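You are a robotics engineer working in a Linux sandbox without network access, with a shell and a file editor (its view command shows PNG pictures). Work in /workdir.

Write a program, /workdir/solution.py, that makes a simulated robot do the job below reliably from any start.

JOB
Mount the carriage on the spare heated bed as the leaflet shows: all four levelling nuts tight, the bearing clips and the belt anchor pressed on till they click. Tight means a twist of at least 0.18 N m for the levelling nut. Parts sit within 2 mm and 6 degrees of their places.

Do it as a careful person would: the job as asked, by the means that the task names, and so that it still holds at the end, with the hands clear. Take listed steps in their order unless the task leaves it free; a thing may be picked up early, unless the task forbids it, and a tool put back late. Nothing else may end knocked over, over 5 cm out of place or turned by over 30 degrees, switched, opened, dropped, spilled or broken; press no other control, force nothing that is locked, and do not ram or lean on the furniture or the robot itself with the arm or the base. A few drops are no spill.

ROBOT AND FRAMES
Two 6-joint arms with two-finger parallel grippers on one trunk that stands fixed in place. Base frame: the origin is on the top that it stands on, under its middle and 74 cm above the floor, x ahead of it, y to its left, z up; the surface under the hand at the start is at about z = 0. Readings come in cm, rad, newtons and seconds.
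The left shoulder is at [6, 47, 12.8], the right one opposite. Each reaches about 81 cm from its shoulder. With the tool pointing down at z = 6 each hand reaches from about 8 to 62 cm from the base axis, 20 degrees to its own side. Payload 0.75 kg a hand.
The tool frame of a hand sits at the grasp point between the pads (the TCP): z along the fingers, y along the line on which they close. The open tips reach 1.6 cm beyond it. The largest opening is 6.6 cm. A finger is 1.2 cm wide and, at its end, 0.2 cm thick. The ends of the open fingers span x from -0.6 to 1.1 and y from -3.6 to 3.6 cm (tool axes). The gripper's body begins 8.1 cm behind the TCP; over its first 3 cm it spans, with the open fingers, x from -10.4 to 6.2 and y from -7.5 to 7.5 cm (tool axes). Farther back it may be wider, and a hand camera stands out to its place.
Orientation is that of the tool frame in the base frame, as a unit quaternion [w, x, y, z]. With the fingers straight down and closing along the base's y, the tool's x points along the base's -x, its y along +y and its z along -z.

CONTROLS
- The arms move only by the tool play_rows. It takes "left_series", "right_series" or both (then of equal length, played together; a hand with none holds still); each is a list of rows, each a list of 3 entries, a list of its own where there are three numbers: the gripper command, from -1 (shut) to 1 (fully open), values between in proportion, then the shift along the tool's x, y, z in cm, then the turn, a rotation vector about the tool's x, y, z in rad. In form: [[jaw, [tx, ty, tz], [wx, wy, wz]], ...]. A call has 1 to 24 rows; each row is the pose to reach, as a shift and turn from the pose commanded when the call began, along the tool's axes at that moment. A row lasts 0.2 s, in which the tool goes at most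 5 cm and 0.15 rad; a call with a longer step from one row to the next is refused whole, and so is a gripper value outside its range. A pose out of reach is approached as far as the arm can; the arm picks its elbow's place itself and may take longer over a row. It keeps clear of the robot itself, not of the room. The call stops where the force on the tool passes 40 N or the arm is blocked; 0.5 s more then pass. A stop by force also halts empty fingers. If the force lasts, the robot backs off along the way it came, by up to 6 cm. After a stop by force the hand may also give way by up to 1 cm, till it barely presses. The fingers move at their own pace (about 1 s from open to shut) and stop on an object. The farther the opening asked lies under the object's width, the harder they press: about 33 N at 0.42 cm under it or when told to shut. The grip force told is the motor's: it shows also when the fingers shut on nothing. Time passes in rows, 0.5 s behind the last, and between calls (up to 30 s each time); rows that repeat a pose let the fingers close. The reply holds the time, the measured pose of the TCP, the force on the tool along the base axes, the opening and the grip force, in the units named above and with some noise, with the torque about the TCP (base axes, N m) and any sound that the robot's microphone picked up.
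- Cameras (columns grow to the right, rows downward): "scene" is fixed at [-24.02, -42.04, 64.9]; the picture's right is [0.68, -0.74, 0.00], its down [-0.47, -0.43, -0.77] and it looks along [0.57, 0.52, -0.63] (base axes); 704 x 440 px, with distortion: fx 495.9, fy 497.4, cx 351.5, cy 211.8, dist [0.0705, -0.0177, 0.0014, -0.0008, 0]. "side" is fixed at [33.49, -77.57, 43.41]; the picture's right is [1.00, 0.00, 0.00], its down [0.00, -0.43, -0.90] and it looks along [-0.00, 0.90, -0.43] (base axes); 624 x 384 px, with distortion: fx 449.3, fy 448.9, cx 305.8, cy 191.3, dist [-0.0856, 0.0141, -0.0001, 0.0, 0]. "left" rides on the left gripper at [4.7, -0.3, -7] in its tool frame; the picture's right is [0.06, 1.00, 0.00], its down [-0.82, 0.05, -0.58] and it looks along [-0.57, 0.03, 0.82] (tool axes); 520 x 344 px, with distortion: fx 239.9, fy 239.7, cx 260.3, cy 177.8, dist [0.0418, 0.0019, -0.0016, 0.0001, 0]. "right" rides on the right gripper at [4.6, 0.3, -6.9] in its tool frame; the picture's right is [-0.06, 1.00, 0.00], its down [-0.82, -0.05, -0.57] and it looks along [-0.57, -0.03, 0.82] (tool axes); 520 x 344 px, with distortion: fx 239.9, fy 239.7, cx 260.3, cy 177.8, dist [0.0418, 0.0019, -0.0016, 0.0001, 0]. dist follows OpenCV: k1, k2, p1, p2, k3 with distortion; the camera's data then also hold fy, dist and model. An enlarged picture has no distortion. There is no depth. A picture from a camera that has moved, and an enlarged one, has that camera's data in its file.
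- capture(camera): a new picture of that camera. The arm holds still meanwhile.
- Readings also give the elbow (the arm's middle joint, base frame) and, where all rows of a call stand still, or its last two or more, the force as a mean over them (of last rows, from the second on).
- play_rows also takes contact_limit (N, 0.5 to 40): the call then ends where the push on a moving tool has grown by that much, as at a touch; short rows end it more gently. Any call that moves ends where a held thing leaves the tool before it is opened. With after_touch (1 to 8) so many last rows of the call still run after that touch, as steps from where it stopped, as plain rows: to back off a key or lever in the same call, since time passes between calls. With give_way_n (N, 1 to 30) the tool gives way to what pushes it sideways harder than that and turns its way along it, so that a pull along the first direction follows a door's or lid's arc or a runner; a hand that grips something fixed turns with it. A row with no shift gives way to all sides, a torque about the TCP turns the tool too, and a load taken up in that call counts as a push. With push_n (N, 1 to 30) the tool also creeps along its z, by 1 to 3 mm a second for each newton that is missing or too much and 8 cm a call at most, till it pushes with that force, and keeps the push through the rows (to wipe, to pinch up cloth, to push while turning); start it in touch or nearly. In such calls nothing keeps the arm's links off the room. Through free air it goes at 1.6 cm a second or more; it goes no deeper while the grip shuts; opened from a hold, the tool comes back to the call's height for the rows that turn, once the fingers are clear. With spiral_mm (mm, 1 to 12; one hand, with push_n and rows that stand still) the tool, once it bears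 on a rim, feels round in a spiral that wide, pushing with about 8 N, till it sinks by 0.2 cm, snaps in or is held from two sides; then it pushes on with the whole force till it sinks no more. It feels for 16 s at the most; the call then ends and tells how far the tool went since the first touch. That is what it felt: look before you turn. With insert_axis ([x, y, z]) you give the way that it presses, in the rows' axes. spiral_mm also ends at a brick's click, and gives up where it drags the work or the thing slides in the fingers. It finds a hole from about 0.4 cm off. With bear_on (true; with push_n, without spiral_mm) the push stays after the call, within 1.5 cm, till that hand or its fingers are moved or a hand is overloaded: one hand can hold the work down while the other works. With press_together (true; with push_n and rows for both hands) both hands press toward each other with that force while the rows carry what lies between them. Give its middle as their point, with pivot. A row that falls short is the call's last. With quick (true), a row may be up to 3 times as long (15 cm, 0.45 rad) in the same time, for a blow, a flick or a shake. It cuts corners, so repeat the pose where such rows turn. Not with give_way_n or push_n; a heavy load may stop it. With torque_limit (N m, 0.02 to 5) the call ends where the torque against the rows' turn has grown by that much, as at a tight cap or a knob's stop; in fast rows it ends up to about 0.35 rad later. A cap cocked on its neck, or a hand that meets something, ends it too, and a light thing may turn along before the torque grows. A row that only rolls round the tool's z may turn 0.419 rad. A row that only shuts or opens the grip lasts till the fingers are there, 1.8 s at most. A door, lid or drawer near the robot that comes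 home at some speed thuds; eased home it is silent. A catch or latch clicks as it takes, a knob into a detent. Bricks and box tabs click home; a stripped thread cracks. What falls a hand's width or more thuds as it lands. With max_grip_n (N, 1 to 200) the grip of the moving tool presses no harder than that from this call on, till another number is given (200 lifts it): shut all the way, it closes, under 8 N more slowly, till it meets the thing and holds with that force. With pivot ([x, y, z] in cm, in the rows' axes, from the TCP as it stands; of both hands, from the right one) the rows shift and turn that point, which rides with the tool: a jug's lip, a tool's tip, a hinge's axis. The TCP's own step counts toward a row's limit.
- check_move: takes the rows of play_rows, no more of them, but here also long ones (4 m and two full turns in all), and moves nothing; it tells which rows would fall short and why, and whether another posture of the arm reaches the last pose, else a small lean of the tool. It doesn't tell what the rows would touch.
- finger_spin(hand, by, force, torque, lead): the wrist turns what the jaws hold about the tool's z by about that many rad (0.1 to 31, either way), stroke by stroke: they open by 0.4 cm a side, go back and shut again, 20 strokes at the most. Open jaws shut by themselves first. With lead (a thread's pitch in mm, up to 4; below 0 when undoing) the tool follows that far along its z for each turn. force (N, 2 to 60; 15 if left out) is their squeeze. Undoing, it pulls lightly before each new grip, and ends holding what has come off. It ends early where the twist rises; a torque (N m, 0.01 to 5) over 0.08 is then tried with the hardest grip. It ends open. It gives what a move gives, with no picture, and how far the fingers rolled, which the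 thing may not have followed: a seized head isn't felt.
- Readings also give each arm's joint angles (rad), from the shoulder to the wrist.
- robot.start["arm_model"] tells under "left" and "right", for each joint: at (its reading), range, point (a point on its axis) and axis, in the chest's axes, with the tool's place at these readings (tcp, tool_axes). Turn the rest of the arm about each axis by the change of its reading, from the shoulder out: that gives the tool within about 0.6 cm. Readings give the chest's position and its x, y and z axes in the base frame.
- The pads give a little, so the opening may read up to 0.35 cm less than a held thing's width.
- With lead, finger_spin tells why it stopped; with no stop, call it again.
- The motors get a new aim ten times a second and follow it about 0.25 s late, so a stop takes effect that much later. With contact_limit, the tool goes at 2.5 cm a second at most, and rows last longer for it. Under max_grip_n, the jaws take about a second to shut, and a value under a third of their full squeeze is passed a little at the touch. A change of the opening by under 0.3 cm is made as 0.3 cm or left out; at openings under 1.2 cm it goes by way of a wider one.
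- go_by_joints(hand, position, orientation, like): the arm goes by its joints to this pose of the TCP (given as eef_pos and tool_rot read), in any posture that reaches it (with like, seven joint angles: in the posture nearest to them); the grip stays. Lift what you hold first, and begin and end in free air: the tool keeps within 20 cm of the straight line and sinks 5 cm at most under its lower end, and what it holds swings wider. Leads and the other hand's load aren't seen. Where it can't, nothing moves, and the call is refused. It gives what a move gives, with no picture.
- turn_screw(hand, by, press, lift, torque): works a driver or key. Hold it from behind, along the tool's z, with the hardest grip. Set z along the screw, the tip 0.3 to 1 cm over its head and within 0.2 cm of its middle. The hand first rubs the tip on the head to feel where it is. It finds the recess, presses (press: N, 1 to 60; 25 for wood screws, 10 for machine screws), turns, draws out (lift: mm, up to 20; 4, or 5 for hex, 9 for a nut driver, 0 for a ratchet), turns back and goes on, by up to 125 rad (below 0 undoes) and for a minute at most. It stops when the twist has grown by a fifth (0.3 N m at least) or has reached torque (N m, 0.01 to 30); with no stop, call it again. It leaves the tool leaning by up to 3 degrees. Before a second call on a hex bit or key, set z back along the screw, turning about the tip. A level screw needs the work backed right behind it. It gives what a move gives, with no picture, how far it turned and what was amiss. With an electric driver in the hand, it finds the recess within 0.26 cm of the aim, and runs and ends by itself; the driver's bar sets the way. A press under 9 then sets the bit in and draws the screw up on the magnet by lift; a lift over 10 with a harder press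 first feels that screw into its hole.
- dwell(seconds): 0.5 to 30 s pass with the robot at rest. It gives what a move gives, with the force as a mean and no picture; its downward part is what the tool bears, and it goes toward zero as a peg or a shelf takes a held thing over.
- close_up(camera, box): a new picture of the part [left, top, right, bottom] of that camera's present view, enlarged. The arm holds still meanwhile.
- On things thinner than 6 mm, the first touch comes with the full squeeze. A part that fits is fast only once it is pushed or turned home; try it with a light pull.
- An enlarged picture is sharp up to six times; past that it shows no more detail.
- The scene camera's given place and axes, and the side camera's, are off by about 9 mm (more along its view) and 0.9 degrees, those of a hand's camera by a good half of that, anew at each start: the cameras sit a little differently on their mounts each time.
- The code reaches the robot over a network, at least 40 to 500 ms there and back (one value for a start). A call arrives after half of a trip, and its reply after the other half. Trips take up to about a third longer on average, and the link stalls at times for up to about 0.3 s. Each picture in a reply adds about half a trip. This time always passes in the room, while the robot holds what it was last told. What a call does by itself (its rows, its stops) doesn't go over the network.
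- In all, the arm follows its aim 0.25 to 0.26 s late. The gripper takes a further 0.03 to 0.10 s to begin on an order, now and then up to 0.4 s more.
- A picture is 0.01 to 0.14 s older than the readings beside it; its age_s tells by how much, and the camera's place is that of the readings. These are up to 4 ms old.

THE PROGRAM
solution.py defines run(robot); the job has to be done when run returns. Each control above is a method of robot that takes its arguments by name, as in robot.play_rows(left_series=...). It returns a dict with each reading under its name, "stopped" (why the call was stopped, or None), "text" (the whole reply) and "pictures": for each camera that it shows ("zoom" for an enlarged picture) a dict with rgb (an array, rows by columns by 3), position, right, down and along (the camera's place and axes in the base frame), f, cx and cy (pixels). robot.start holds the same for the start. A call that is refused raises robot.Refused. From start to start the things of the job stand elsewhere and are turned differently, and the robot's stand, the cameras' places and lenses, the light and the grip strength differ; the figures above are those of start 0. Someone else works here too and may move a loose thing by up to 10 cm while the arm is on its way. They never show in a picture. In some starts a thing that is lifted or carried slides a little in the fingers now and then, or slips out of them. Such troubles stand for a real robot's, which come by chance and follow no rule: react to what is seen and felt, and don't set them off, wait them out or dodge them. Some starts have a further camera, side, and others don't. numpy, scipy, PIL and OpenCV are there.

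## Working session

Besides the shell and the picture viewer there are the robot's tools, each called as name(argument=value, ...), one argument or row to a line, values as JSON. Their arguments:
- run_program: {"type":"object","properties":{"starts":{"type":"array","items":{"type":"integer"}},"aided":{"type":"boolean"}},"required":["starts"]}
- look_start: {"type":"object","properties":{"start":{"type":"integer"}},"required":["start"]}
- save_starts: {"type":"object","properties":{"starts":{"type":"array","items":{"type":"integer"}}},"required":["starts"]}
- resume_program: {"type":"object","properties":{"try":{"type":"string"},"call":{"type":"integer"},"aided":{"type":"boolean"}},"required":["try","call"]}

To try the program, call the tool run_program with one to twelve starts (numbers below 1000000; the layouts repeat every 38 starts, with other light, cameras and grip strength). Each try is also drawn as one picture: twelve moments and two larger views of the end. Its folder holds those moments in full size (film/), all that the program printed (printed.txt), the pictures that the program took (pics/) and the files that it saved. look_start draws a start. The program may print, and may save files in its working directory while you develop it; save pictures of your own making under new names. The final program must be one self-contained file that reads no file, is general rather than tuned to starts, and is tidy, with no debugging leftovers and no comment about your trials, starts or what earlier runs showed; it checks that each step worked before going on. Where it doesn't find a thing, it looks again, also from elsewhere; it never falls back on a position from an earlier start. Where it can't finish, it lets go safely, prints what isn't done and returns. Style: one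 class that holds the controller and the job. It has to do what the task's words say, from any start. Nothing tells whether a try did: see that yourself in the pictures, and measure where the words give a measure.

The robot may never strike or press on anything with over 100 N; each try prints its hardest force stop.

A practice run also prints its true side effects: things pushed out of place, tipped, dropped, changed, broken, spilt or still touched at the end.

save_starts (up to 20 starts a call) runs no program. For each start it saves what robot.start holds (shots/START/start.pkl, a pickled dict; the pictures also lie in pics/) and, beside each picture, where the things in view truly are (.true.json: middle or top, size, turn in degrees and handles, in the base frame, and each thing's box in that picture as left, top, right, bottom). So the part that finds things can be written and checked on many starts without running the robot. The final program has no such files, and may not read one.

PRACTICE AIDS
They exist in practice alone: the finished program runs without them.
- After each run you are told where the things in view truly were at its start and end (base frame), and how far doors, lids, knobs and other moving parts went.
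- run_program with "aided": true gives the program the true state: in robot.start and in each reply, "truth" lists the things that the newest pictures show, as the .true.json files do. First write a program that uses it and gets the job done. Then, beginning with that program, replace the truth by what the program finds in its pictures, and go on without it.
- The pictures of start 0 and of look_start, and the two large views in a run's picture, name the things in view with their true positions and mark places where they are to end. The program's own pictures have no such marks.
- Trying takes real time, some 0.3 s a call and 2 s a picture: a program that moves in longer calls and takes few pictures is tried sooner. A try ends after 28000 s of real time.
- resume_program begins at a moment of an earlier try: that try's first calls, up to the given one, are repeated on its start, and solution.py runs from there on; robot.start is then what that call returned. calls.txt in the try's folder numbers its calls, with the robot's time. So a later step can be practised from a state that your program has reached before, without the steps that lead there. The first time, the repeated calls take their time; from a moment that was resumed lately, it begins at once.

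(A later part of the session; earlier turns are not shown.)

```bash
cd /workdir; cat src/e_find.py src/f_handle.py
```

```text
    # ---- finding the parts

    def known_work(self, view):
        """The pixels in which a picture shows the carriage or what is mounted."""
        placed = [(self.bed @ part.pose, part) for part in self.mounted]
        placed += [(part.pose, part) for part in self.parts if part.rest is CARRIAGE]
        hulls = [apply(frame, hull) for frame, part in placed for hull in part.rest.hulls]
        return silhouette(view, np.eye(4), [hull for hull in hulls if apply(inv(view.pose), hull)[:, 2].min() > 1], 3)

    def notice(self, view):
        """Brings the list of loose parts up to date with a picture."""
        work = self.known_work(view)
        for kind in RESTS:
            for border in patches(view, kind):
                loose = work[border[:, 1], border[:, 0]].mean() < 0.5 and stands_alone(view, border)
                found = guesses(view, border, kind, 0) if loose else []
                if found and found[0].share > 0.5 and self.on_table(found[0].pose[:3, 3]):
                    part = next(guess for guess in found if guess.rest is RESTS[kind][0])
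                    part.range = length(part.pose[:3, 3] - view.pose[:3, 3])
                    same = [old for old in self.loose(kind) if length(old.pose[:2, 3] - part.pose[:2, 3]) < 1.5]
                    if not same and part.range < 48:
                        self.parts.append(part)
                    elif same and part.range < same[0].range:
                        vars(same[0]).update(vars(part))

    def loose(self, kind):
        return [part for part in self.parts if part.kind == kind]

    def forget(self, part):
        self.parts = [other for other in self.parts if other is not part]

    def on_table(self, place):
        return (beside(apply(inv(self.bed), place), (12.5, 10)) > 0 and length(place[:2] - self.bed[:2, 3]) < 58
                and place[0] < np.interp(place[1], GRID, self.far_edge) + 1)

    def survey(self, hand):
        """Looks over a hand's half of the table, each time from other places."""
        if hand == "right":
            y = self.bed[1, 3] - 27
            stops = [(x, y, 0) for x in (4, 15, 26, 37, 48)]
        else:
            y = self.bed[1, 3] + 12
            stops = [(x, y, 0) for x in (50, 39, 28)] + [(25, y, 2.4), (14, y - 8, 2.4)]
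        ahead, aside, turned = [(0, 0, 0), (5, 8, 0.4), (8, -8, -0.4), (-3, 0, 1.6)][self.surveys % 4]
        views = [self.look_at(hand, (x + ahead, y + aside), 23, spin + turned) for x, y, spin in stops]
        return [view for view in views if view]

    def take_stock(self, views):
        """Maps the table and lists the loose parts anew."""
        self.parts = self.loose("carriage")
        for view in views:
            view.unknown = view.free & ~self.known_work(view)
        if not self.surveys:
            self.far_edge, self.bare = far_edge(views, self.bed[0, 3] + 13), bare_table(views)
        self.surveys += 1
        for view in views:
            self.notice(view)

    def find_carriage(self, *near):
        """Looks near some places, then over the left of the table and the bed, until the carriage is seen."""
        self.parts = [part for part in self.parts if part.kind != "carriage"]
        places = [*near, (27, 42), (20, 44), (36, 42), (26, 32), (40, 30), (48, 44), self.bed[:2, 3]]
        for spin, place in product((0, 1.2), places):
            view = self.look_at("left", place, 26, spin)
            for height in (1.6, 3.8, 0.5) if view else ():
                part = Record(kind="carriage", rest=CARRIAGE, pose=rough_carriage(view, height))
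                if self.refit(view, part):
                    self.parts.append(part)
                    return
        raise RuntimeError("the carriage was not found")

    def look_for(self, hand, part):
        """Looks round the place of a part that is no longer there, from several sides if need be."""
        self.forget(part)
        if part.kind == "carriage":
            self.find_carriage(part.pose[:2, 3])
            return
        known = len(self.loose(part.kind))
        for spin in heading(self.tool(hand) @ DOWN) + np.array([0, 1.6, -1.6, 3.1]):
            view = self.look_at(hand, part.pose[:2, 3], 21, spin, 5)
            if view:
                self.notice(view)
            if len(self.loose(part.kind)) > known:
                return

    # ---- choosing grips

    def blocks(self, besides=None):
        """What stands on the table, as frames with their half sides, corner radii and heights."""
        out = [(self.bed, (12.4, 9.9), 0, 0.3)] + [(self.bed @ shift(x, y), (0, 0), 0.9, STUD_HEIGHT) for x, y in STUDS]
        for frame, parts in ((np.eye(4), self.parts), (self.bed, self.mounted)):
            out += [(frame @ part.pose, *block) for part in parts if part is not besides for block in part.rest.blocks]
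        return out

    @staticmethod
    def grips(name, rest, direct):
        """Ways to hold a part, each with the tool's pose in the part's frame.

        A direct grip is for fitting the part, or for righting it if it has tipped over. Any other just moves it.
        """
        kind, skews, grips = KINDS[name], SKEWS[:1], []
        spins, leans, height = range(0, 360, 15) if rest.round else kind.spins, kind.leans, kind.height
        if not direct:
            spins = spins if rest.round else (rest.side, (rest.side + 180) % 360) if rest.righted else (0, 90, 180, 270)
            skews = SKEWS[:1] if name == "nut" else SKEWS[:3] if rest.round else SKEWS
            leans, height = LEANS, max(0.3, rest.size[2] - 1.15)
        elif rest.righted:
            skews, spins, leans, height = SKEWS[::3], (rest.side,), (RIGHTING_LEAN,), rest.size[2] / 2 - 0.5
        for (turned, tipped), lean, spin in product(skews, leans, spins):
            tips = shift(z=height + 0.5 * abs(np.sin(lean * DEG)) + abs(tipped) / 60) @ turn(Z, spin * DEG)
            skew = tips @ turn(Z, turned * DEG) @ turn(X, tipped * DEG) @ inv(tips)
            cost = abs(lean) / 10 + (spin not in kind.spins) * (not rest.round) + abs(turned) / 4 + abs(tipped) / 4
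            grips.append(Record(tool=skew @ tips @ turn(Y, lean * DEG) @ DOWN @ shift(-kind.pad, 0, -TIP[2]), skew=skew,
                                width=rest.size[0 if spin % 180 == 90 else 1], style=(lean, 0 if rest.round else spin),
                                height=height, deeper=0.15 if direct else height - 0.1, cost=cost))
        return grips

    def seat_grips(self, hand, kind, seat):
        """The fitting grips with which a hand can bring a part to a seat."""
        grips, costs = self.grips(kind, CARRIAGE if kind == "carriage" else RESTS[kind][0], True), {}
        for grip in grips:
            if grip.style not in costs:
                place = self.best_turn(hand, kind, inv(grip.tool), self.bed @ seat)
                steady = place is not None and self.solve(hand, place @ grip.tool)[2] > STEADY_ELBOW
                costs[grip.style] = self.effort(hand, place @ grip.tool) if steady else np.inf
            grip.cost += costs[grip.style]
        return [grip for grip in grips if np.isfinite(grip.cost)]

    def reaches(self, hand, tool, opening, blocks=()):
        """Whether a hand can come down to a pose with room to spare."""
        above = shift(z=4) @ tool
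        return (self.solve(hand, tool) is not None and self.solve(hand, above) is not None
                and self.clearance(tool, opening, blocks) > 0.2 and self.clearance(above, opening) > 0.2)

    def effort(self, hand, tool):
        """Prefers a wrist near the middle of its range and an arm that isn't stretched."""
        joints = self.solve(hand, tool)
        if joints is None:
            return np.inf
        return 0.2 * abs(joints[5]) + 0.5 * abs(joints[3]) + 5 * max(0, STEADY_ELBOW + 0.15 - joints[2])

    def failures_at(self, part):
        return [failure for failure in self.failures if length(failure.place - part.pose[:2, 3]) < 2.5]

    def best_grip(self, hand, part, grips, blocks=None):
        """Of some grips, the one that is easiest where the part lies, or None."""
        blocks = self.blocks(part) if blocks is None else blocks
        near = [block for block in blocks if length(block[0][:2, 3] - part.pose[:2, 3]) < 14 + max(block[1])]
        best, failed = None, [(failure.hand, failure.style) for failure in self.failures_at(part)]
        for grip in grips:
            tool, opening = part.pose @ grip.tool, grip.width + JAW_GAP
            if (best is None or grip.cost < best.cost) and self.reaches(hand, tool, opening, near):
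                cost = grip.cost + self.effort(hand, tool) + 2 * max(0, 0.7 - self.clearance(tool, opening, near))
                cost += 2 * len(failed) + 3 * failed.count((hand, grip.style))
                if best is None or cost < best.cost:
                    best = Record(**{**vars(grip), "cost": cost})
        return best

    def best_turn(self, hand, kind, offset, place):
        """Of the equal ways to set a held part at a place, an easy one in which the camera faces the work, or None."""
        def cost(way):
            tool = way @ inv(offset)
            return self.effort(hand, tool) + 0.07 * tool[:2, 0] @ (self.bed[:2, 3] - place[:2, 3])

        ways = [place @ turn(Z, angle) for angle in KINDS[kind].turns]
        ways = [way for way in ways if self.reaches(hand, way @ shift(z=max(0, KINDS[kind].entry - 2)) @ inv(offset), 4)
                and np.isfinite(cost(way))]
        return min(ways, key=cost, default=None)

    # ---- picking up

    def set_jaws(self, hand, opening):
        arm = self.arms[hand]
        arm.opening = opening
        self.send(hand, [arm.command] * 2)

    def refit(self, view, part):
        """Fits a loose part closely in a picture. Tells whether it is there."""
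        if part.kind == "carriage":
            fit = track_shape(view, part.rest.body, part.pose, (1, 1, 0.4, 0.08, 0.08, 0.1), (14, 10, 6, 4, 3, 2))
            found = fit.score > KINDS[part.kind].score and fit.count > 70
            part.pose = fit.pose if found else part.pose
            return found
        if part.kind == "bearing":
            starts = [Record(rest=rest, pose=find_bearing(view, part.pose, rest.round)) for rest in RESTS["bearing"]]
        else:
            starts = [guess for border in patches(view, part.kind)
                      for guess in guesses(view, border, part.kind, part.pose[2, 3])
                      if length(guess.pose[:2, 3] - part.pose[:2, 3]) < 2] + [Record(rest=part.rest, pose=part.pose)]
        spread = (0.5, 0.5, 0.07, 0.004, 0.004, 0.3)
        fits = [(track_part(view, part.kind, start.rest.body, start.pose, spread, (10, 6, 3, 2)), start.rest)
                for start in starts if start.pose is not None]
        fit, rest = max(fits, key=lambda found: found[0].count * found[0].score, default=(None, None))
        if fit is None or fit.score < KINDS[part.kind].score + 0.05 * bool(rest.righted) or fit.count < 20:
            return False
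        angle = 0 if rest.round else heading(fit.pose)
        if rest is part.rest and not rest.round and np.cos(angle - heading(part.pose)) < 0:
            angle += np.pi
        part.rest, part.pose = rest, shift(*fit.pose[:3, 3]) @ turn(Z, angle)
        return True

    def pick(self, hand, part, grips):
        """Takes a loose part with one of some grips, looking at it twice on the way. Tells whether it is held."""
        def find_again():
            if self.refit(self.look(hand, part.pose[:3, 3], 1 if rest is CARRIAGE else 2.5), part):
                self.say('found', part.kind, part.pose[:3, 3], part.rest.size) if part.rest.righted or rest.righted else 0
                return part.rest is rest
            self.look_for(hand, part)
            return False

        arm, rest, grip = self.arms[hand], part.rest, self.best_grip(hand, part, grips)
        arm.opening = min(FULL_OPENING, grip.width + JAW_GAP)
        self.travel(hand, shift(z=4) @ part.pose @ grip.tool)
        grip = find_again() and self.best_grip(hand, part, grips)
        if not grip:
            return False
        tool = part.pose @ grip.tool
        arm.opening = min(FULL_OPENING, grip.width + JAW_GAP)
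        if length(untwist(inv(self.tool(hand)) @ tool)[3:]) > 0.5:
            self.swing(hand, self.raised(hand, shift(z=4) @ tool, 0))
        self.line(hand, shift(z=rest.size[2] - grip.height + 0.7) @ tool)
        return (find_again() and self.reaches(hand, part.pose @ grip.tool, arm.opening)
                and self.grasp(hand, part, grip, self.blocks(part)))

    def grasp(self, hand, part, grip, blocks=()):
        """Comes down on a part among some blocks, shuts the jaws and lifts. Tells whether the hand holds it."""
        arm, tips = self.arms[hand], part.pose @ grip.tool @ shift(*TIP)
        self.hover(hand, part.pose @ grip.tool, 0.8)
        self.trim(hand, shift(*TIP), tips, 0.12, 0.03)
        self.level_tips(hand, tips[2, 3] - grip.deeper, tips[2, 3] + 0.22)
        astray = apply(self.tool(hand), TIP) - tips[:3, 3]
        if (length(astray[:2]) > 0.55 or not -grip.deeper - 0.15 < astray[2] < 0.37
                or self.clearance(self.tool(hand), arm.opening, blocks) < 0):
            self.say('ASTRAY', astray, self.clearance(self.tool(hand), arm.opening, blocks))
            self.lift(hand, 4, blocks)
            return False
        offset = inv(self.tool(hand)) @ part.pose @ grip.skew
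        if part.kind != "spacer":
            # A hard part is touched lightly first, so that it doesn't jump.
            self.set_jaws(hand, grip.width - 0.15)
        self.set_jaws(hand, 0)
        if abs(self.width(hand) - grip.width) > 0.45:
            self.say('missed', self.width(hand), grip.width)
            self.let_go(hand, blocks)
            return False
        self.forget(part)
        arm.held = Record(kind=part.kind, rest=part.rest, width=self.width(hand), grip=grip, origin=part.pose,
                          offset=shift(y=-offset[1, 3]) @ offset)
        self.say('picked', part.kind, part.pose[:3, 3], offset[:3, 3], self.width(hand), hand, grip.style, untwist(grip.skew)[3:] * 57, astray)
        self.lift(hand, 3, blocks)
        return True

    def lift(self, hand, height, blocks=()):
        """Lifts the hand, drawing it away from a block that it is close to."""
        tool, width = self.tool(hand), self.width(hand)
        x, y = max(product((0, -1, 1), repeat=2),
                   key=lambda way: min(self.clearance(shift(*way, 1) @ tool, width, blocks), 1.2) - 0.1 * length(way))
        self.line(hand, shift(x, y, height) @ tool, speed=2 * height)

    def let_go(self, hand, blocks=()):
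        self.arms[hand].held = None
        self.set_jaws(hand, self.width(hand) + 1)
        self.lift(hand, 4, blocks)

    def free_spots(self):
        """Places on the bare table with room round them, those between the two arms first."""
        bare = cv2.erode(self.bare.astype(np.uint8), np.ones((5, 5)))
        spots = np.array([(x, y, 0) for x in range(12, 50, 2) for y in range(-24, 40, 2) if bare[x + 90, y + 90]])
        for frame, half, radius, _ in self.blocks():
            spots = spots[beside(apply(inv(frame), spots), half) > radius + 4]
        return spots[np.argsort(length(spots - (18, 0, 0)))]

    def best_spot(self, hand, offset, takers):
        """Where a hand can put down a part, if possible so that one of the takers' grips gets it from there."""
        options, blocks = [], self.blocks()
        for spot, angle in product(self.free_spots()[:100], np.arange(0, 360, 30) * DEG):
            part = Record(pose=shift(*spot) @ turn(Z, angle))
            if self.reaches(hand, part.pose @ inv(offset), 4.5, blocks):
                grips = [self.best_grip(taker, part, grips) for taker, grips in takers.items()]
                cost = min((grip.cost for grip in grips if grip), default=50)
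                options.append((cost + self.effort(hand, part.pose @ inv(offset)), part.pose))
            if sum(cost < 50 or not takers for cost, _ in options) > 15:
                break
        return min(options, key=lambda option: option[0], default=(0, self.arms[hand].held.origin))[1]

    def carry_level(self, hand, start, goal):
        """Takes the carriage to or from the bed, turning it only over the bed, where its corners have room."""
        offset, (x, y) = self.arms[hand].held.offset, self.bed[:2, 3]
        if self.tool("right")[1, 3] > -42:
            self.park("right")
        ends = []
        for end in (start, goal):
            stops = [end[:2, 3], (x, end[1, 3]), (x, y)] if abs(end[1, 3] - y) > 5 else [(x, y)]
            ends.append([shift(*stop, self.bed[2, 3] + 7.5) @ turn(Z, heading(end)) @ inv(offset) for stop in stops])
        for tool in ends[0]:
            self.line(hand, tool)
        self.swing(hand, self.raised(hand, ends[1][-1], 0))
        for tool in ends[1][-2::-1]:
            self.line(hand, tool)
        self.line(hand, goal @ inv(offset), speed=6)

    def put_down(self, hand, takers):
        """Sets the held part down: the carriage on its stand, any other where one of the takers' grips can get it."""
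        held = self.arms[hand].held
        for _ in range(4):
            if held.rest is CARRIAGE:
                place = held.origin
                self.carry_level(hand, self.tool(hand) @ held.offset, shift(z=2) @ place)
            else:
                place = self.best_spot(hand, held.offset, takers)
                self.travel(hand, shift(z=3) @ place @ inv(held.offset))
            self.hover(hand, place @ inv(held.offset), 0.7)
            if self.feel_down(hand, held.offset, place[2, 3] - 0.2) < 0.7:
                break
            self.say('NO ROOM', place[:3, 3])
            self.bare[tuple(np.searchsorted(GRID, place[:2, 3]))] = False
        self.relax(hand)
        landed = self.tool(hand) @ held.offset
        self.parts.append(Record(kind=held.kind, rest=held.rest, range=0,
                                 pose=shift(*landed[:2, 3], place[2, 3]) @ turn(Z, heading(landed))))
        self.let_go(hand)

    def fetch(self, kind, seat):
        """Gets a part into a hand that can bring it to a seat, by way of the table if need be. Gives that hand."""
        def direct(hand, rest):
            return self.grips(kind, rest, True) if rest.righted else fitting[hand]

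        def moving(_, rest):
            return [] if rest is CARRIAGE else self.grips(kind, rest, False)

        def easiest(grips_of, failures):
            options = [(self.best_grip(hand, part, grips_of(hand, part.rest)), hand, part, grips_of)
                       for hand, part in product(SIDE, self.loose(kind)) if len(self.failures_at(part)) <= failures]
            return min((option for option in options if option[0]),
                       key=lambda option: option[0].cost + (option[1] == "left"), default=None)

        fitting = {hand: self.seat_grips(hand, kind, seat) for hand in SIDE}
        for _ in range(18):
            option = easiest(direct, 0) or easiest(moving, 2) or easiest(direct, 3)
            if option is None:
                self.say('SEARCH', kind)
                self.failures = []
                if kind == "carriage":
                    self.find_carriage()
                else:
                    self.take_stock([view for hand in SIDE for view in self.survey(hand)])
                continue
            grip, hand, part, grips_of = option
            attempt = Record(place=part.pose[:2, 3], hand=hand, style=grip.style)
            if not self.pick(hand, part, grips_of(hand, part.rest)):
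                self.failures.append(attempt)
                continue
            self.failures, held = [], self.arms[hand].held
            if grips_of is direct:
                if not held.rest.righted:
                    return hand
                held.offset, held.rest = held.offset @ held.rest.frame @ inv(held.rest.righted.frame), held.rest.righted
            self.put_down(hand, {taker: direct(taker, held.rest) for taker in SIDE})
        raise RuntimeError(f"no {kind} could be picked up")

    # ---- guiding a part home

    def see_held(self, hand, view):
        """Measures how the held part sits in the fingers, where it may have slid down, and hides it in the picture."""
        def merit(fit):
            change = untwist(inv(prior) @ fit.pose)
            return fit.score - 0.1 * length(change[:3]) - 1.7 * length(change[3:5])

        held = self.arms[hand].held
        prior = view.tool @ held.offset
        starts = [(0, 0.03, (14, 8, 4, 2))] + [(slid, 0.01, (6, 3, 2)) for slid in (0, 0.25, 0.5, 0.8)]
        fit = max((track_part(view, held.kind, held.rest.body, shift(z=-slid) @ prior,
                              (0.15, 0.15, 0.1, tip, tip, 0.05), reaches) for slid, tip, reaches in starts), key=merit)
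        if fit.score > KINDS[held.kind].score:
            held.offset = inv(view.tool) @ fit.pose
        self.say('held %.2f' % fit.score)
        view.free = view.free & ~silhouette(view, view.tool @ held.offset, held.rest.hulls, 4)

    def work_shape(self, kind):
        """What guides a kind of part to its seat, before all else that is mounted so far, in the bed's frame."""
        guides, backdrop = list(SOLIDS["bed"]), list(SOLIDS["nest"])
        if kind in ("bearing", "clip", "anchor"):
            guides, backdrop = [], guides + backdrop
        for part in self.mounted:
            solids = [solid for solid in moved(part.pose, part.rest.solids) if solid[2] not in ("hole", "wood")]
            guiding = part.kind == "spacer" if kind == "carriage" else part.kind == "carriage"
            (guides if guiding else backdrop).extend(solids)
        return shape(guides, backdrop)

    def gauge(self, hand, work, zooms=(1, 2.5)):
        """Sees the held part and the work in the same pictures. Gives the work's pose as this hand sees it."""
        held = self.arms[hand].held
        prior, spread = self.bed, np.array((0.3, 0.3, 0.2, 0.01, 0.01, 0.01))
        if held.kind == "spacer":
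            spread = np.array((0.2, 0.2, 0.02, 0.002, 0.002, 0.006))
        for zoom in (1,) if held.rest is CARRIAGE else zooms:
            view = self.look(hand, (self.tool(hand) @ held.offset)[:3, 3], zoom)
            self.see_held(hand, view)
            fit = track_shape(view, self.work_shape(held.kind), prior, spread, (10, 6, 3, 2), work)
            self.say('gauge %.2f/%d' % (fit.score, fit.count), untwist(inv(self.bed) @ fit.pose) * [1, 1, 1, 57, 57, 57], held.offset[:3, 3], held.offset[2, :2] * 57)
            if fit.score > 0.5:
                work, prior, spread = fit.pose, fit.pose, spread / 10
        return work
```

```bash
cd /workdir; cat src/c_vision.py
```

```text
# --------------------------------------------------------------------------------- vision

FINGER_EDGE = np.array([(1.8, 2.08, -3), (0.85, 0.12, 1.6), (0.85, 0, 1.6), (-0.16, 0, 1.6), (-1.8, 0.45, -3)])
FINGER_HULLS = [np.r_[FINGER_EDGE, [(-3, 0.8, -6.5), (2.4, 3.3, -6), (-2, 4, -6)]],
                np.array(list(product((-2, 2.3), (0.7, 5), (-3.3, -6))))]
GRID = np.arange(-90.0, 91)


def level_grid(axis):
    """Points on the table whose x and y both run through some values."""
    return np.stack(np.broadcast_arrays(axis[:, None], axis, 0), -1)


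def make_view(picture, wood):
    axes = np.array([picture["right"], picture["down"], picture["along"]], float).T
    image = picture["rgb"].astype(np.float32)
    lens = picture.get("dist")
    return Record(image=image, wood=wood, free=np.ones(image.shape[:2], np.uint8),
                  focal=np.array([picture["f"], picture.get("fy", picture["f"])]),
                  centre=np.array([picture["cx"], picture["cy"]]),
                  lens=np.zeros(5) if lens is None else np.array(lens, float),
                  pose=pose(Rotation.from_matrix(axes).as_matrix(), picture["position"]))


def project(view, frame, points):
    """Pixels of points that are given in a frame."""
    seen = apply(inv(view.pose) @ frame, points)
    x, y = np.moveaxis(np.clip(seen[..., :2] / np.maximum(seen[..., 2:], 1e-3), -4, 4), -1, 0)
    k1, k2, p1, p2, k3 = view.lens
    r = np.minimum(x * x + y * y, 2)
    gain = 1 + r * (k1 + r * (k2 + r * k3))
    bent = [x * gain + 2 * p1 * x * y + p2 * (r + 2 * x * x), y * gain + p1 * (r + 2 * y * y) + 2 * p2 * x * y]
    return np.stack(bent, -1) * view.focal + view.centre


def to_level(view, pixels, height):
    """Where the rays through some pixels come down to a height; far away if they never do."""
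    flat = (np.array(pixels, float) - view.centre) / view.focal
    flat = cv2.undistortPoints(flat.reshape(-1, 1, 2), np.eye(3), view.lens)[:, 0]
    rays, eye = np.c_[flat, np.ones(len(flat))] @ view.pose[:3, :3].T, view.pose[:3, 3]
    return eye + rays * ((height - eye[2]) / np.minimum(rays[:, 2:], -1e-3))


def shows(view, pixels):
    """Which pixels lie inside the picture and are not behind the hand."""
    rows, columns = view.free.shape
    u, v = np.moveaxis(np.round(pixels).astype(int), -1, 0)
    inside = (u > 2) & (u < columns - 3) & (v > 2) & (v < rows - 3)
    return inside & (view.free[np.clip(v, 0, rows - 1), np.clip(u, 0, columns - 1)] > 0)


def sample(image, pixels):
    pixels = pixels.astype(np.float32)
    return cv2.remap(image, pixels[..., 0], pixels[..., 1], cv2.INTER_LINEAR, borderMode=cv2.BORDER_REPLICATE)


def silhouette(view, frame, hulls, margin=0):
    mask = np.zeros_like(view.free)
    for points in hulls:
        hull = cv2.convexHull(np.round(project(view, frame, points) * 16).astype(np.int32))
        cv2.fillConvexPoly(mask, hull, 1, shift=4)
    return cv2.dilate(mask, np.ones((2 * margin + 1,) * 2))


def log_chroma(colours):
    logs = np.log(colours + 6)
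    return np.stack([logs[..., 0] - logs[..., 1], logs[..., 2] - logs[..., 1]], -1)


def wood_chroma(picture):
    chroma = log_chroma(picture["rgb"].astype(np.float32)).reshape(-1, 2)
    middle = np.array([0.28, -0.37])
    for radius in (0.2, 0.12, 0.12):
        near = length(chroma - middle) < radius
        middle = np.median(chroma[near], 0) if near.mean() > 0.02 else middle
    return middle


def hue_distances(view, colours):
    """How far colours lie from each material of CHROMA."""
    chroma = (log_chroma(colours) - view.wood).astype(np.float32)[..., None, :]
    start, end = np.array(list(CHROMA.values()), np.float32).transpose(1, 0, 2)
    # A part is pale only where it shines; in the shade such a colour is wood that the part lights up.
    shade = np.clip(np.log(np.percentile(view.image[::4, ::4, 0], 75) / (colours[..., 0] + 6)), 0, 1)[..., None]
    along = ((chroma - start) * (end - start)).sum(-1) / length(end - start) ** 2
    along = np.clip(along, 0.7 * shade * np.equal(HUES, "clip"), 1 + shade * np.equal(HUES, "wood"))
    return length(chroma - start - along[..., None] * (end - start))


def hue_mask(view, name):
    """The pixels that have a material's colour."""
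    if not hasattr(view, "hues"):
        distances = hue_distances(view, cv2.GaussianBlur(view.image, (0, 0), 0.8))
        view.hues = np.where(distances.min(2) < 0.3, distances.argmin(2), -1)
    return (view.hues == HUES.index(name)).astype(np.uint8) & view.free


def paper_mask(view):
    """The pixels of wide white things."""
    wood, green = hue_mask(view, "wood") > 0, view.image[..., 1]
    white = hue_mask(view, "bearing") & (green > (1.25 * np.median(green[wood]) if wood.any() else 150))
    size = 2 * int(0.6 * view.focal[0] / view.pose[2, 3]) + 1
    white = cv2.morphologyEx(white, cv2.MORPH_CLOSE, np.ones((3, 3)))
    return cv2.dilate(cv2.morphologyEx(white, cv2.MORPH_OPEN, np.ones((size, size))), np.ones((5, 5)))


def outline(view, frame, body, spacing=5):
    """Marks, some pixels apart, on those edges of a shape that show as a clean step in colour."""
    eye = apply(inv(frame), view.pose[:3, 3])
    solid, first, second = body.owners.T
    front = body.normals @ eye > body.offsets
    crease = np.abs(body.normals[solid, first, 2] - body.normals[solid, second, 2]) > 0.7
    edges = np.flatnonzero((front[solid, first] != front[solid, second]) | (front[solid, first] & crease))
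    starts, ways = body.starts[edges], body.ends[edges] - body.starts[edges]
    counts = np.ceil(length(ways) / length(starts + ways / 2 - eye) * view.focal[0] / spacing).astype(int)
    shares = np.concatenate([(np.arange(n) + 0.5) / n for n in counts])
    starts, ways, solid = (np.repeat(values, counts, 0) for values in (starts, ways, solid[edges]))
    marks = Record(points=starts + shares[:, None] * ways, along=unit(ways), solid=solid)
    marks = subset(marks, shows(view, project(view, frame, marks.points)))
    if not len(marks.points):
        return marks
    marks.out = unit(np.cross(marks.along, marks.points - eye))
    marks.out *= np.where(((marks.points - body.middles[marks.solid]) * marks.out).sum(1) < 0, -1, 1)[:, None]
    step = 2 / view.focal[0] * length(marks.points - eye)[:, None] * marks.out
    hits, shades = zip(*[cast(body, eye, marks.points + k * step) for k in (-1, -0.1, 0.1, 1)])
    material = body.materials[np.array(hits)]
    colour = np.array(list(COLOURS.values()))[material] * np.array(shades)[..., None]
    marks.inner, marks.outer, marks.contrast = material[1], material[2], unit(colour[1] - colour[2])
    mirror = (marks.inner == MATERIALS.index("bearing")) & (marks.outer != MATERIALS.index("hole"))
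    return subset(marks, (hits[1] == marks.solid) & ~mirror & (length(colour[1] - colour[2]) > 45)
                  & (length(colour[0] - colour[1]) < 30) & (length(colour[2] - colour[3]) < 30))


def find_edges(view, frame, marks, reach):
    """Looks across each mark of an outline, up to reach pixels far, for the step that it predicts."""
    pixels = project(view, frame, marks.points)
    tangent = unit(project(view, frame, marks.points + 0.01 * marks.along) - pixels)
    normal = tangent[:, ::-1] * (1, -1)
    normal *= np.sign(((project(view, frame, marks.points + 0.01 * marks.out) - pixels) * normal).sum(1))[:, None]
    steps = np.arange(-reach - 2.5, reach + 2.51, 0.5)
    grid = pixels[:, None] + steps[:, None] * normal[:, None]
    profile = sum(sample(view.image, grid + k * tangent[:, None]) for k in (-1, 0, 1)) / 3
    change = (profile[:, 2:-6] + profile[:, 3:-5] - profile[:, 5:-3] - profile[:, 6:-2]) / 3
    strength = (change * marks.contrast[:, None]).sum(2)
    weight = np.tile(np.exp(-0.5 * (steps[4:-4] / reach) ** 2), (len(pixels), 1))
    for name in ("spacer", "nut", "clip", "anchor"):
        rim = (marks.inner == MATERIALS.index(name)) & (marks.inner != marks.outer)
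        if rim.any():
            distances = hue_distances(view, profile[rim])
            lead = np.delete(distances, HUES.index(name), -1).min(-1) - distances[..., HUES.index(name)]
            member = np.clip(0.5 + lead / 0.3, 0, 1)
            strength[rim] = length(change[rim])
            weight[rim] *= np.clip(2 * (member[:, :-8] - member[:, 8:]), 0, 1)
    before, peak, after = strength[:, :-2], strength[:, 1:-1], strength[:, 2:]
    merit = np.where((peak >= before) & (peak > after), peak * weight[:, 1:-1], 0)
    best = np.arange(len(pixels)), merit.argmax(1)
    bend = np.minimum(before[best] - 2 * peak[best] + after[best], -1e-6)
    found = pixels + (steps[5:-5][best[1]] + 0.25 * (before[best] - after[best]) / bend)[:, None] * normal
    visible = shows(view, pixels)
    edges = Record(points=marks.points, pixels=found, normal=normal, inner=marks.inner)
    return subset(edges, visible & shows(view, found) & (merit[best] > 3)), visible.sum()


def edge_errors(view, frame, edges):
    return ((project(view, frame, edges.points) - edges.pixels) * edges.normal).sum(1)


def track(view, marks_from, prior, spread, reaches=(6, 3, 2), start=None):
    """Fits a pose to a picture by its outline. The spread tells how sure the prior is, in its own axes."""
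    frame, stiffness = prior if start is None else start, np.diag(1 / np.array(spread, float) ** 2)
    for reach in reaches:
        marks = marks_from(frame)
        edges, visible = find_edges(view, frame, marks, reach) if len(marks.points) else (marks, 0)
        if len(edges.points) < 6:
            return Record(pose=prior, score=0, count=0)
        slopes = jacobian(lambda step: edge_errors(view, frame @ twist(step), edges), np.zeros(6))
        errors, step = edge_errors(view, frame, edges), np.zeros(6)
        for rounds in range(1, 7):
            scale = max(reach / 2 / rounds, 0.6)
            weights = 1 / (1 + ((errors + slopes @ step) / scale) ** 2) ** 2
            information = slopes.T @ (weights[:, None] * slopes)
            pull = slopes.T @ (weights * errors) + stiffness @ untwist(inv(prior) @ frame)
            step = -np.linalg.solve(information + stiffness, pull)
        frame = frame @ twist(step)
    count = (np.abs(edge_errors(view, frame, edges)) < max(1, view.focal[0] / 500)).sum()
    return Record(pose=frame, score=count / visible, count=count, information=information, edges=edges)


def track_shape(view, body, prior, spread, reaches=(6, 3, 2), start=None):
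    return track(view, lambda frame: outline(view, frame, body), prior, spread, reaches, start)


def track_part(view, kind, body, prior, spread, reaches):
    """Fits a part. A nut is fitted as a disc first, and then by its teeth, however they stand."""
    fit = track_shape(view, body, prior, spread, reaches)
    if kind == "nut":
        spins = turn(Z, np.arange(4) * TOOTH_ANGLE / 4)
        fits = [track_shape(view, TOOTHED_NUT, prior @ spin, (*spread[:5], 0.2), (5, 3, 2), fit.pose @ spin)
                for spin in spins]
        fit = max(fits, key=lambda fit: fit.count)
        fit.pose = fit.pose @ turn(Z, -heading(inv(prior) @ fit.pose))
    return fit


def find_bearing(view, frame, standing):
    """Searches round a pose for the two dark rings of a lying bearing, or for the dark end of a standing one.

    Gives the pose at which they show best, or None.
    """
    pixel = length(frame[:3, 3] - view.pose[:3, 3]) / view.focal[0]
    grey = np.log(cv2.GaussianBlur(view.image.mean(2), (0, 0), 0.035 / pixel) + 10)
    steps, top = np.arange(-1.2, 1.2, 0.06), np.array([0, 0, 2.4 if standing else 1.3])
    offsets = np.array(list(product(steps, steps, [0])))
    middles = project(view, frame, offsets + top) - project(view, frame, top)
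    best = None, 0.15
    for angle in [0] if standing else np.arange(-90, 90, 5) * DEG:
        if standing:
            lines = [top + radius * turn(Z, np.arange(12) * 30 * DEG)[:, :3, 0] for radius in (0.5, 0.69, 0.69)]
        else:
            eye = apply(inv(frame @ turn(Z, angle)), view.pose[:3, 3])
            arc = np.arctan2(eye[0], eye[2] - 0.75) + np.linspace(-1, 1, 6)
            lines = [[(0.75 * np.sin(a), y + aside, 0.75 + 0.75 * np.cos(a)) for a in arc for y in (-RING, RING)]
                     for aside in (0, -0.15, 0.15)]
        lines = project(view, frame @ turn(Z, angle), lines)
        dark, left, right = (sample(grey, middles[:, None] + line) for line in lines)
        darker = np.clip(np.minimum(left, right) - dark, -0.1, 0.7).reshape(len(offsets), -1, 2).mean(1).min(1)
        if darker.max() > best[1]:
            best = frame @ shift(*offsets[darker.argmax()]) @ turn(Z, angle), darker.max()
    return best[0]


def finger_marks(opening, eye):
    """The outline of the dark fingertips, as the hand's camera sees it."""
    points, along, away = [], [], []
    for side, (first, last, count, out) in product((-1, 1), ((0, 1, 14, 1), (2, 3, 6, -1), (4, 3, 14, -1))):
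        start, end = (FINGER_EDGE[[first, last]] + (0, opening / 2, 0)) * (1, side, 1)
        points += list(np.linspace(start, end, count + 2)[1:-1])
        along += [unit(end - start)] * count
        away += [(max(out, 0), side * out, max(out, 0))] * count
    points, along = np.array(points), np.array(along)
    out = unit(np.cross(along, points - eye))
    black = np.full(len(points), MATERIALS.index("black"))
    return Record(points=points, along=along, out=out * np.sign((out * away).sum(1))[:, None], inner=black,
                  outer=0 * black, contrast=np.tile(-unit(np.array([1, 0.6, 0.4])), (len(points), 1)))


def bed_rim(view):
    """Pixels on the border of the biggest red patch, save where the picture or a finger cuts it off."""
    mask = cv2.morphologyEx(hue_mask(view, "bed"), cv2.MORPH_OPEN, np.ones((3, 3)))
    count, labels, stats, _ = cv2.connectedComponentsWithStats(mask)
    if count < 2 or stats[1:, cv2.CC_STAT_AREA].max() < 500:
        return None
    patch = (labels == 1 + stats[1:, cv2.CC_STAT_AREA].argmax()).astype(np.uint8)
    cv2.fillConvexPoly(patch, cv2.convexHull(cv2.findNonZero(patch)), 1)
    rim = cv2.findContours(patch, cv2.RETR_EXTERNAL, cv2.CHAIN_APPROX_NONE)[0][0][::2, 0]
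    true = cv2.erode(view.free, np.ones((9, 9)), borderValue=0) & cv2.dilate(mask, np.ones((5, 5)))
    rim = rim[true[rim[:, 1], rim[:, 0]] > 0]
    return rim if len(rim) > 40 else None


def red_places(view):
    """The two poses that the bed may have if it is the biggest red patch of a picture; none without such a patch."""
    rim = bed_rim(view)
    if rim is None:
        return []
    middle, _, angle = cv2.minAreaRect(to_level(view, rim, BED_HEIGHT)[:, :2].astype(np.float32))
    return [shift(*middle, BED_HEIGHT) @ turn(Z, (angle + more) * DEG) for more in (0, 90)]


def fit_bed(view, guess):
    """Fits the bed, first to the border of its red face and then by all its edges. Gives None if it doesn't fit."""
    rim = bed_rim(view)
    if rim is None:
        return None
    points = np.r_[[view.pose[:3, 3]], to_level(view, rim, BED_HEIGHT)]

    def placed(error):
        return view.pose @ twist(error) @ inv(view.pose) @ guess

    def misses(error):
        ends = apply(inv(placed(error)), points)
        hits = ends[0] + (ends[1:] - ends[0]) * ends[0, 2] / (ends[0, 2] - ends[1:, 2:])
        return np.r_[(np.abs(hits[:, :2]) - (11, 8.5)).max(1), error[:3] * 0.3, error[3:] * 3]

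    error = np.zeros(6)
    for loss, scale in (("soft_l1", 0.5), ("cauchy", 0.2)):
        error = least_squares(misses, error, loss=loss, f_scale=scale).x
    if np.mean(np.abs(misses(error)[:-6]) < 0.5) < 0.6:
        return None
    fit = track_shape(view, shape(SOLIDS["bed"] + SOLIDS["nest"]), placed(error), [1] * 3 + [0.1] * 3, (5, 3, 2, 2))
    return fit if fit.score > 0.7 and fit.count > 120 else None


def patches(view, kind):
    """The borders of the whole patches of a part's colour."""
    mask = hue_mask(view, kind) & ~paper_mask(view) if kind == "bearing" else hue_mask(view, kind)
    mask = cv2.morphologyEx(mask, cv2.MORPH_OPEN, np.ones((3, 3)))
    if kind == "bearing":
        mask = cv2.morphologyEx(mask, cv2.MORPH_CLOSE, np.ones((5, 5)))
    clear = cv2.erode(view.free, np.ones((3, 3)), borderValue=0)
    for border in cv2.findContours(mask, cv2.RETR_LIST, cv2.CHAIN_APPROX_NONE)[0]:
        if cv2.contourArea(border, True) < -20 and clear[border[:, 0, 1], border[:, 0, 0]].mean() > 0.93:
            yield border[:, 0]


def overlap(view, border, rest, frame):
    """Slides a part over its floor to cover a patch. Gives the pose and the share that they have in common."""
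    scale, middle = 48 / np.ptp(border, axis=0).max(), border.mean(0)

    def paint(polygons):
        canvas = np.zeros((96, 96), np.uint8)
        for polygon in polygons:
            cv2.fillPoly(canvas, [np.round(((polygon - middle) * scale + 48) * 16).astype(np.int32)], 1, shift=4)
        return canvas

    def centre(canvas):
        moments = cv2.moments(canvas, True)
        return (np.array([moments["m10"], moments["m01"]]) / max(moments["m00"], 1) - 48) / scale + middle

    patch = cv2.dilate(paint([border]), np.ones((int(scale / 2) * 2 + 1,) * 2))
    for _ in range(2):
        covered = paint([cv2.convexHull(project(view, frame, hull).astype(np.float32))[:, 0] for hull in rest.hulls])
        ends = to_level(view, [centre(patch), centre(covered)], frame[2, 3] + rest.size[2] / 2)
        frame = shift(*ends[0] - ends[1]) @ frame
    return frame, (patch & covered).sum() / (patch | covered).sum()


def guesses(view, border, kind, floor):
    """The ways in which a part could lie so as to make a patch, the likeliest first."""
    middle = to_level(view, [border.mean(0)], floor + 0.8)[0]
    depth = apply(inv(view.pose), middle)[2]
    pixel_area = depth ** 3 / view.focal[0] ** 2 / length(middle - view.pose[:3, 3])
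    area = (cv2.contourArea(border) + len(border) / 2) * pixel_area
    if not (5 < area < 14 if kind == "nut" else 1.3 < area < 9):
        return []
    found = []
    for rest in RESTS[kind]:
        lopsided = kind in ("clip", "anchor") and rest.righted is RESTS[kind][0]
        for first in (0, 180)[:1 + lopsided]:
            angles = [0] if rest.round else np.arange(first, first + 180, 12) * DEG
            fits = [overlap(view, border, rest, shift(*middle[:2], floor) @ turn(Z, angle)) for angle in angles]
            frame, share = max(fits, key=lambda fit: fit[1])
            found.append(Record(kind=kind, rest=rest, pose=frame, share=share))
    return sorted(found, key=lambda guess: -guess.share)


def stands_alone(view, border):
    """Whether a patch is surrounded by bare table or paper."""
    ring = (border - border.mean(0)) * 1.3 + 4 * unit(border - border.mean(0)) + border.mean(0)
    u, v = np.round(ring[shows(view, ring)]).astype(int).T
    return (hue_mask(view, "wood") | paper_mask(view))[v, u].sum() > 0.55 * len(u)


def far_edge(views, nearest):
    """For each y of GRID, the x at which a leaflet stands on the table, at nearest or beyond."""
    cells = level_grid(GRID)
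    votes = np.zeros(cells.shape[:2])
    for view in views:
        pixels, green = project(view, np.eye(4), cells), view.image[..., 1]
        pale = hue_mask(view, "bearing") & (green > 0.7 * np.median(green[view.free > 0]))
        pale = cv2.morphologyEx(pale & view.unknown, cv2.MORPH_OPEN, np.ones((3, 3)))
        votes += shows(view, pixels) * sample(pale - 2.0 * hue_mask(view, "wood"), pixels)
    blocked = cv2.morphologyEx((votes > 0).astype(np.uint8), cv2.MORPH_CLOSE, np.ones((3, 5)))
    blocked = cv2.morphologyEx(blocked & (votes > -3), cv2.MORPH_OPEN, np.ones((1, 9)))
    blocked[GRID < nearest], blocked[-1] = 0, 1
    return cv2.erode(GRID[blocked.argmax(0)][None] - 0.5, np.ones((1, 5)))[0]


def rough_carriage(view, height):
    """The level pose at a height in which the carriage's plate best covers the dark and grey pixels of a picture."""
    axis, near = np.arange(-20, 80, 0.5), level_grid(np.arange(-15, 15.1, 0.5))
    pixels = project(view, shift(z=height), level_grid(axis))
    red = cv2.GaussianBlur(view.image[..., 0], (0, 0), 1)
    dark = red < (0.4 + 0.35 * hue_mask(view, "bearing")) * np.percentile(red[view.free > 0], 75)
    votes = (shows(view, pixels) * sample(2 * dark.astype(np.float32) - 1, pixels)).astype(np.float32)
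    best = -np.inf, None
    for angle in np.arange(0, 180, 3) * DEG:
        x, y, _ = np.abs(apply(turn(Z, -angle), near)).transpose(2, 0, 1)
        plate = (x < 11.1) & (y < 8.6) & ((y > 6.4) | (x < 6.9) & ((x > 3.5) | (y < 1.4)))
        around = (x < 12.6) & (y < 10.1) & ~plate
        scores = cv2.filter2D(votes, -1, plate / plate.sum() - around / around.sum(), borderType=cv2.BORDER_CONSTANT)
        if scores.max() > best[0]:
            i, j = np.unravel_index(scores.argmax(), scores.shape)
            best = scores.max(), shift(axis[i], axis[j], height) @ turn(Z, angle)
    return best[1]


def bare_table(views):
    """The cells of GRID that the pictures show to be bare wood."""
    cells = level_grid(GRID)
    votes = np.zeros(cells.shape[:2])
    for view in views:
        pixels = project(view, np.eye(4), cells)
        votes += shows(view, pixels) * sample(hue_mask(view, "wood") - np.float32(0.4), pixels)
    return votes > 0
```

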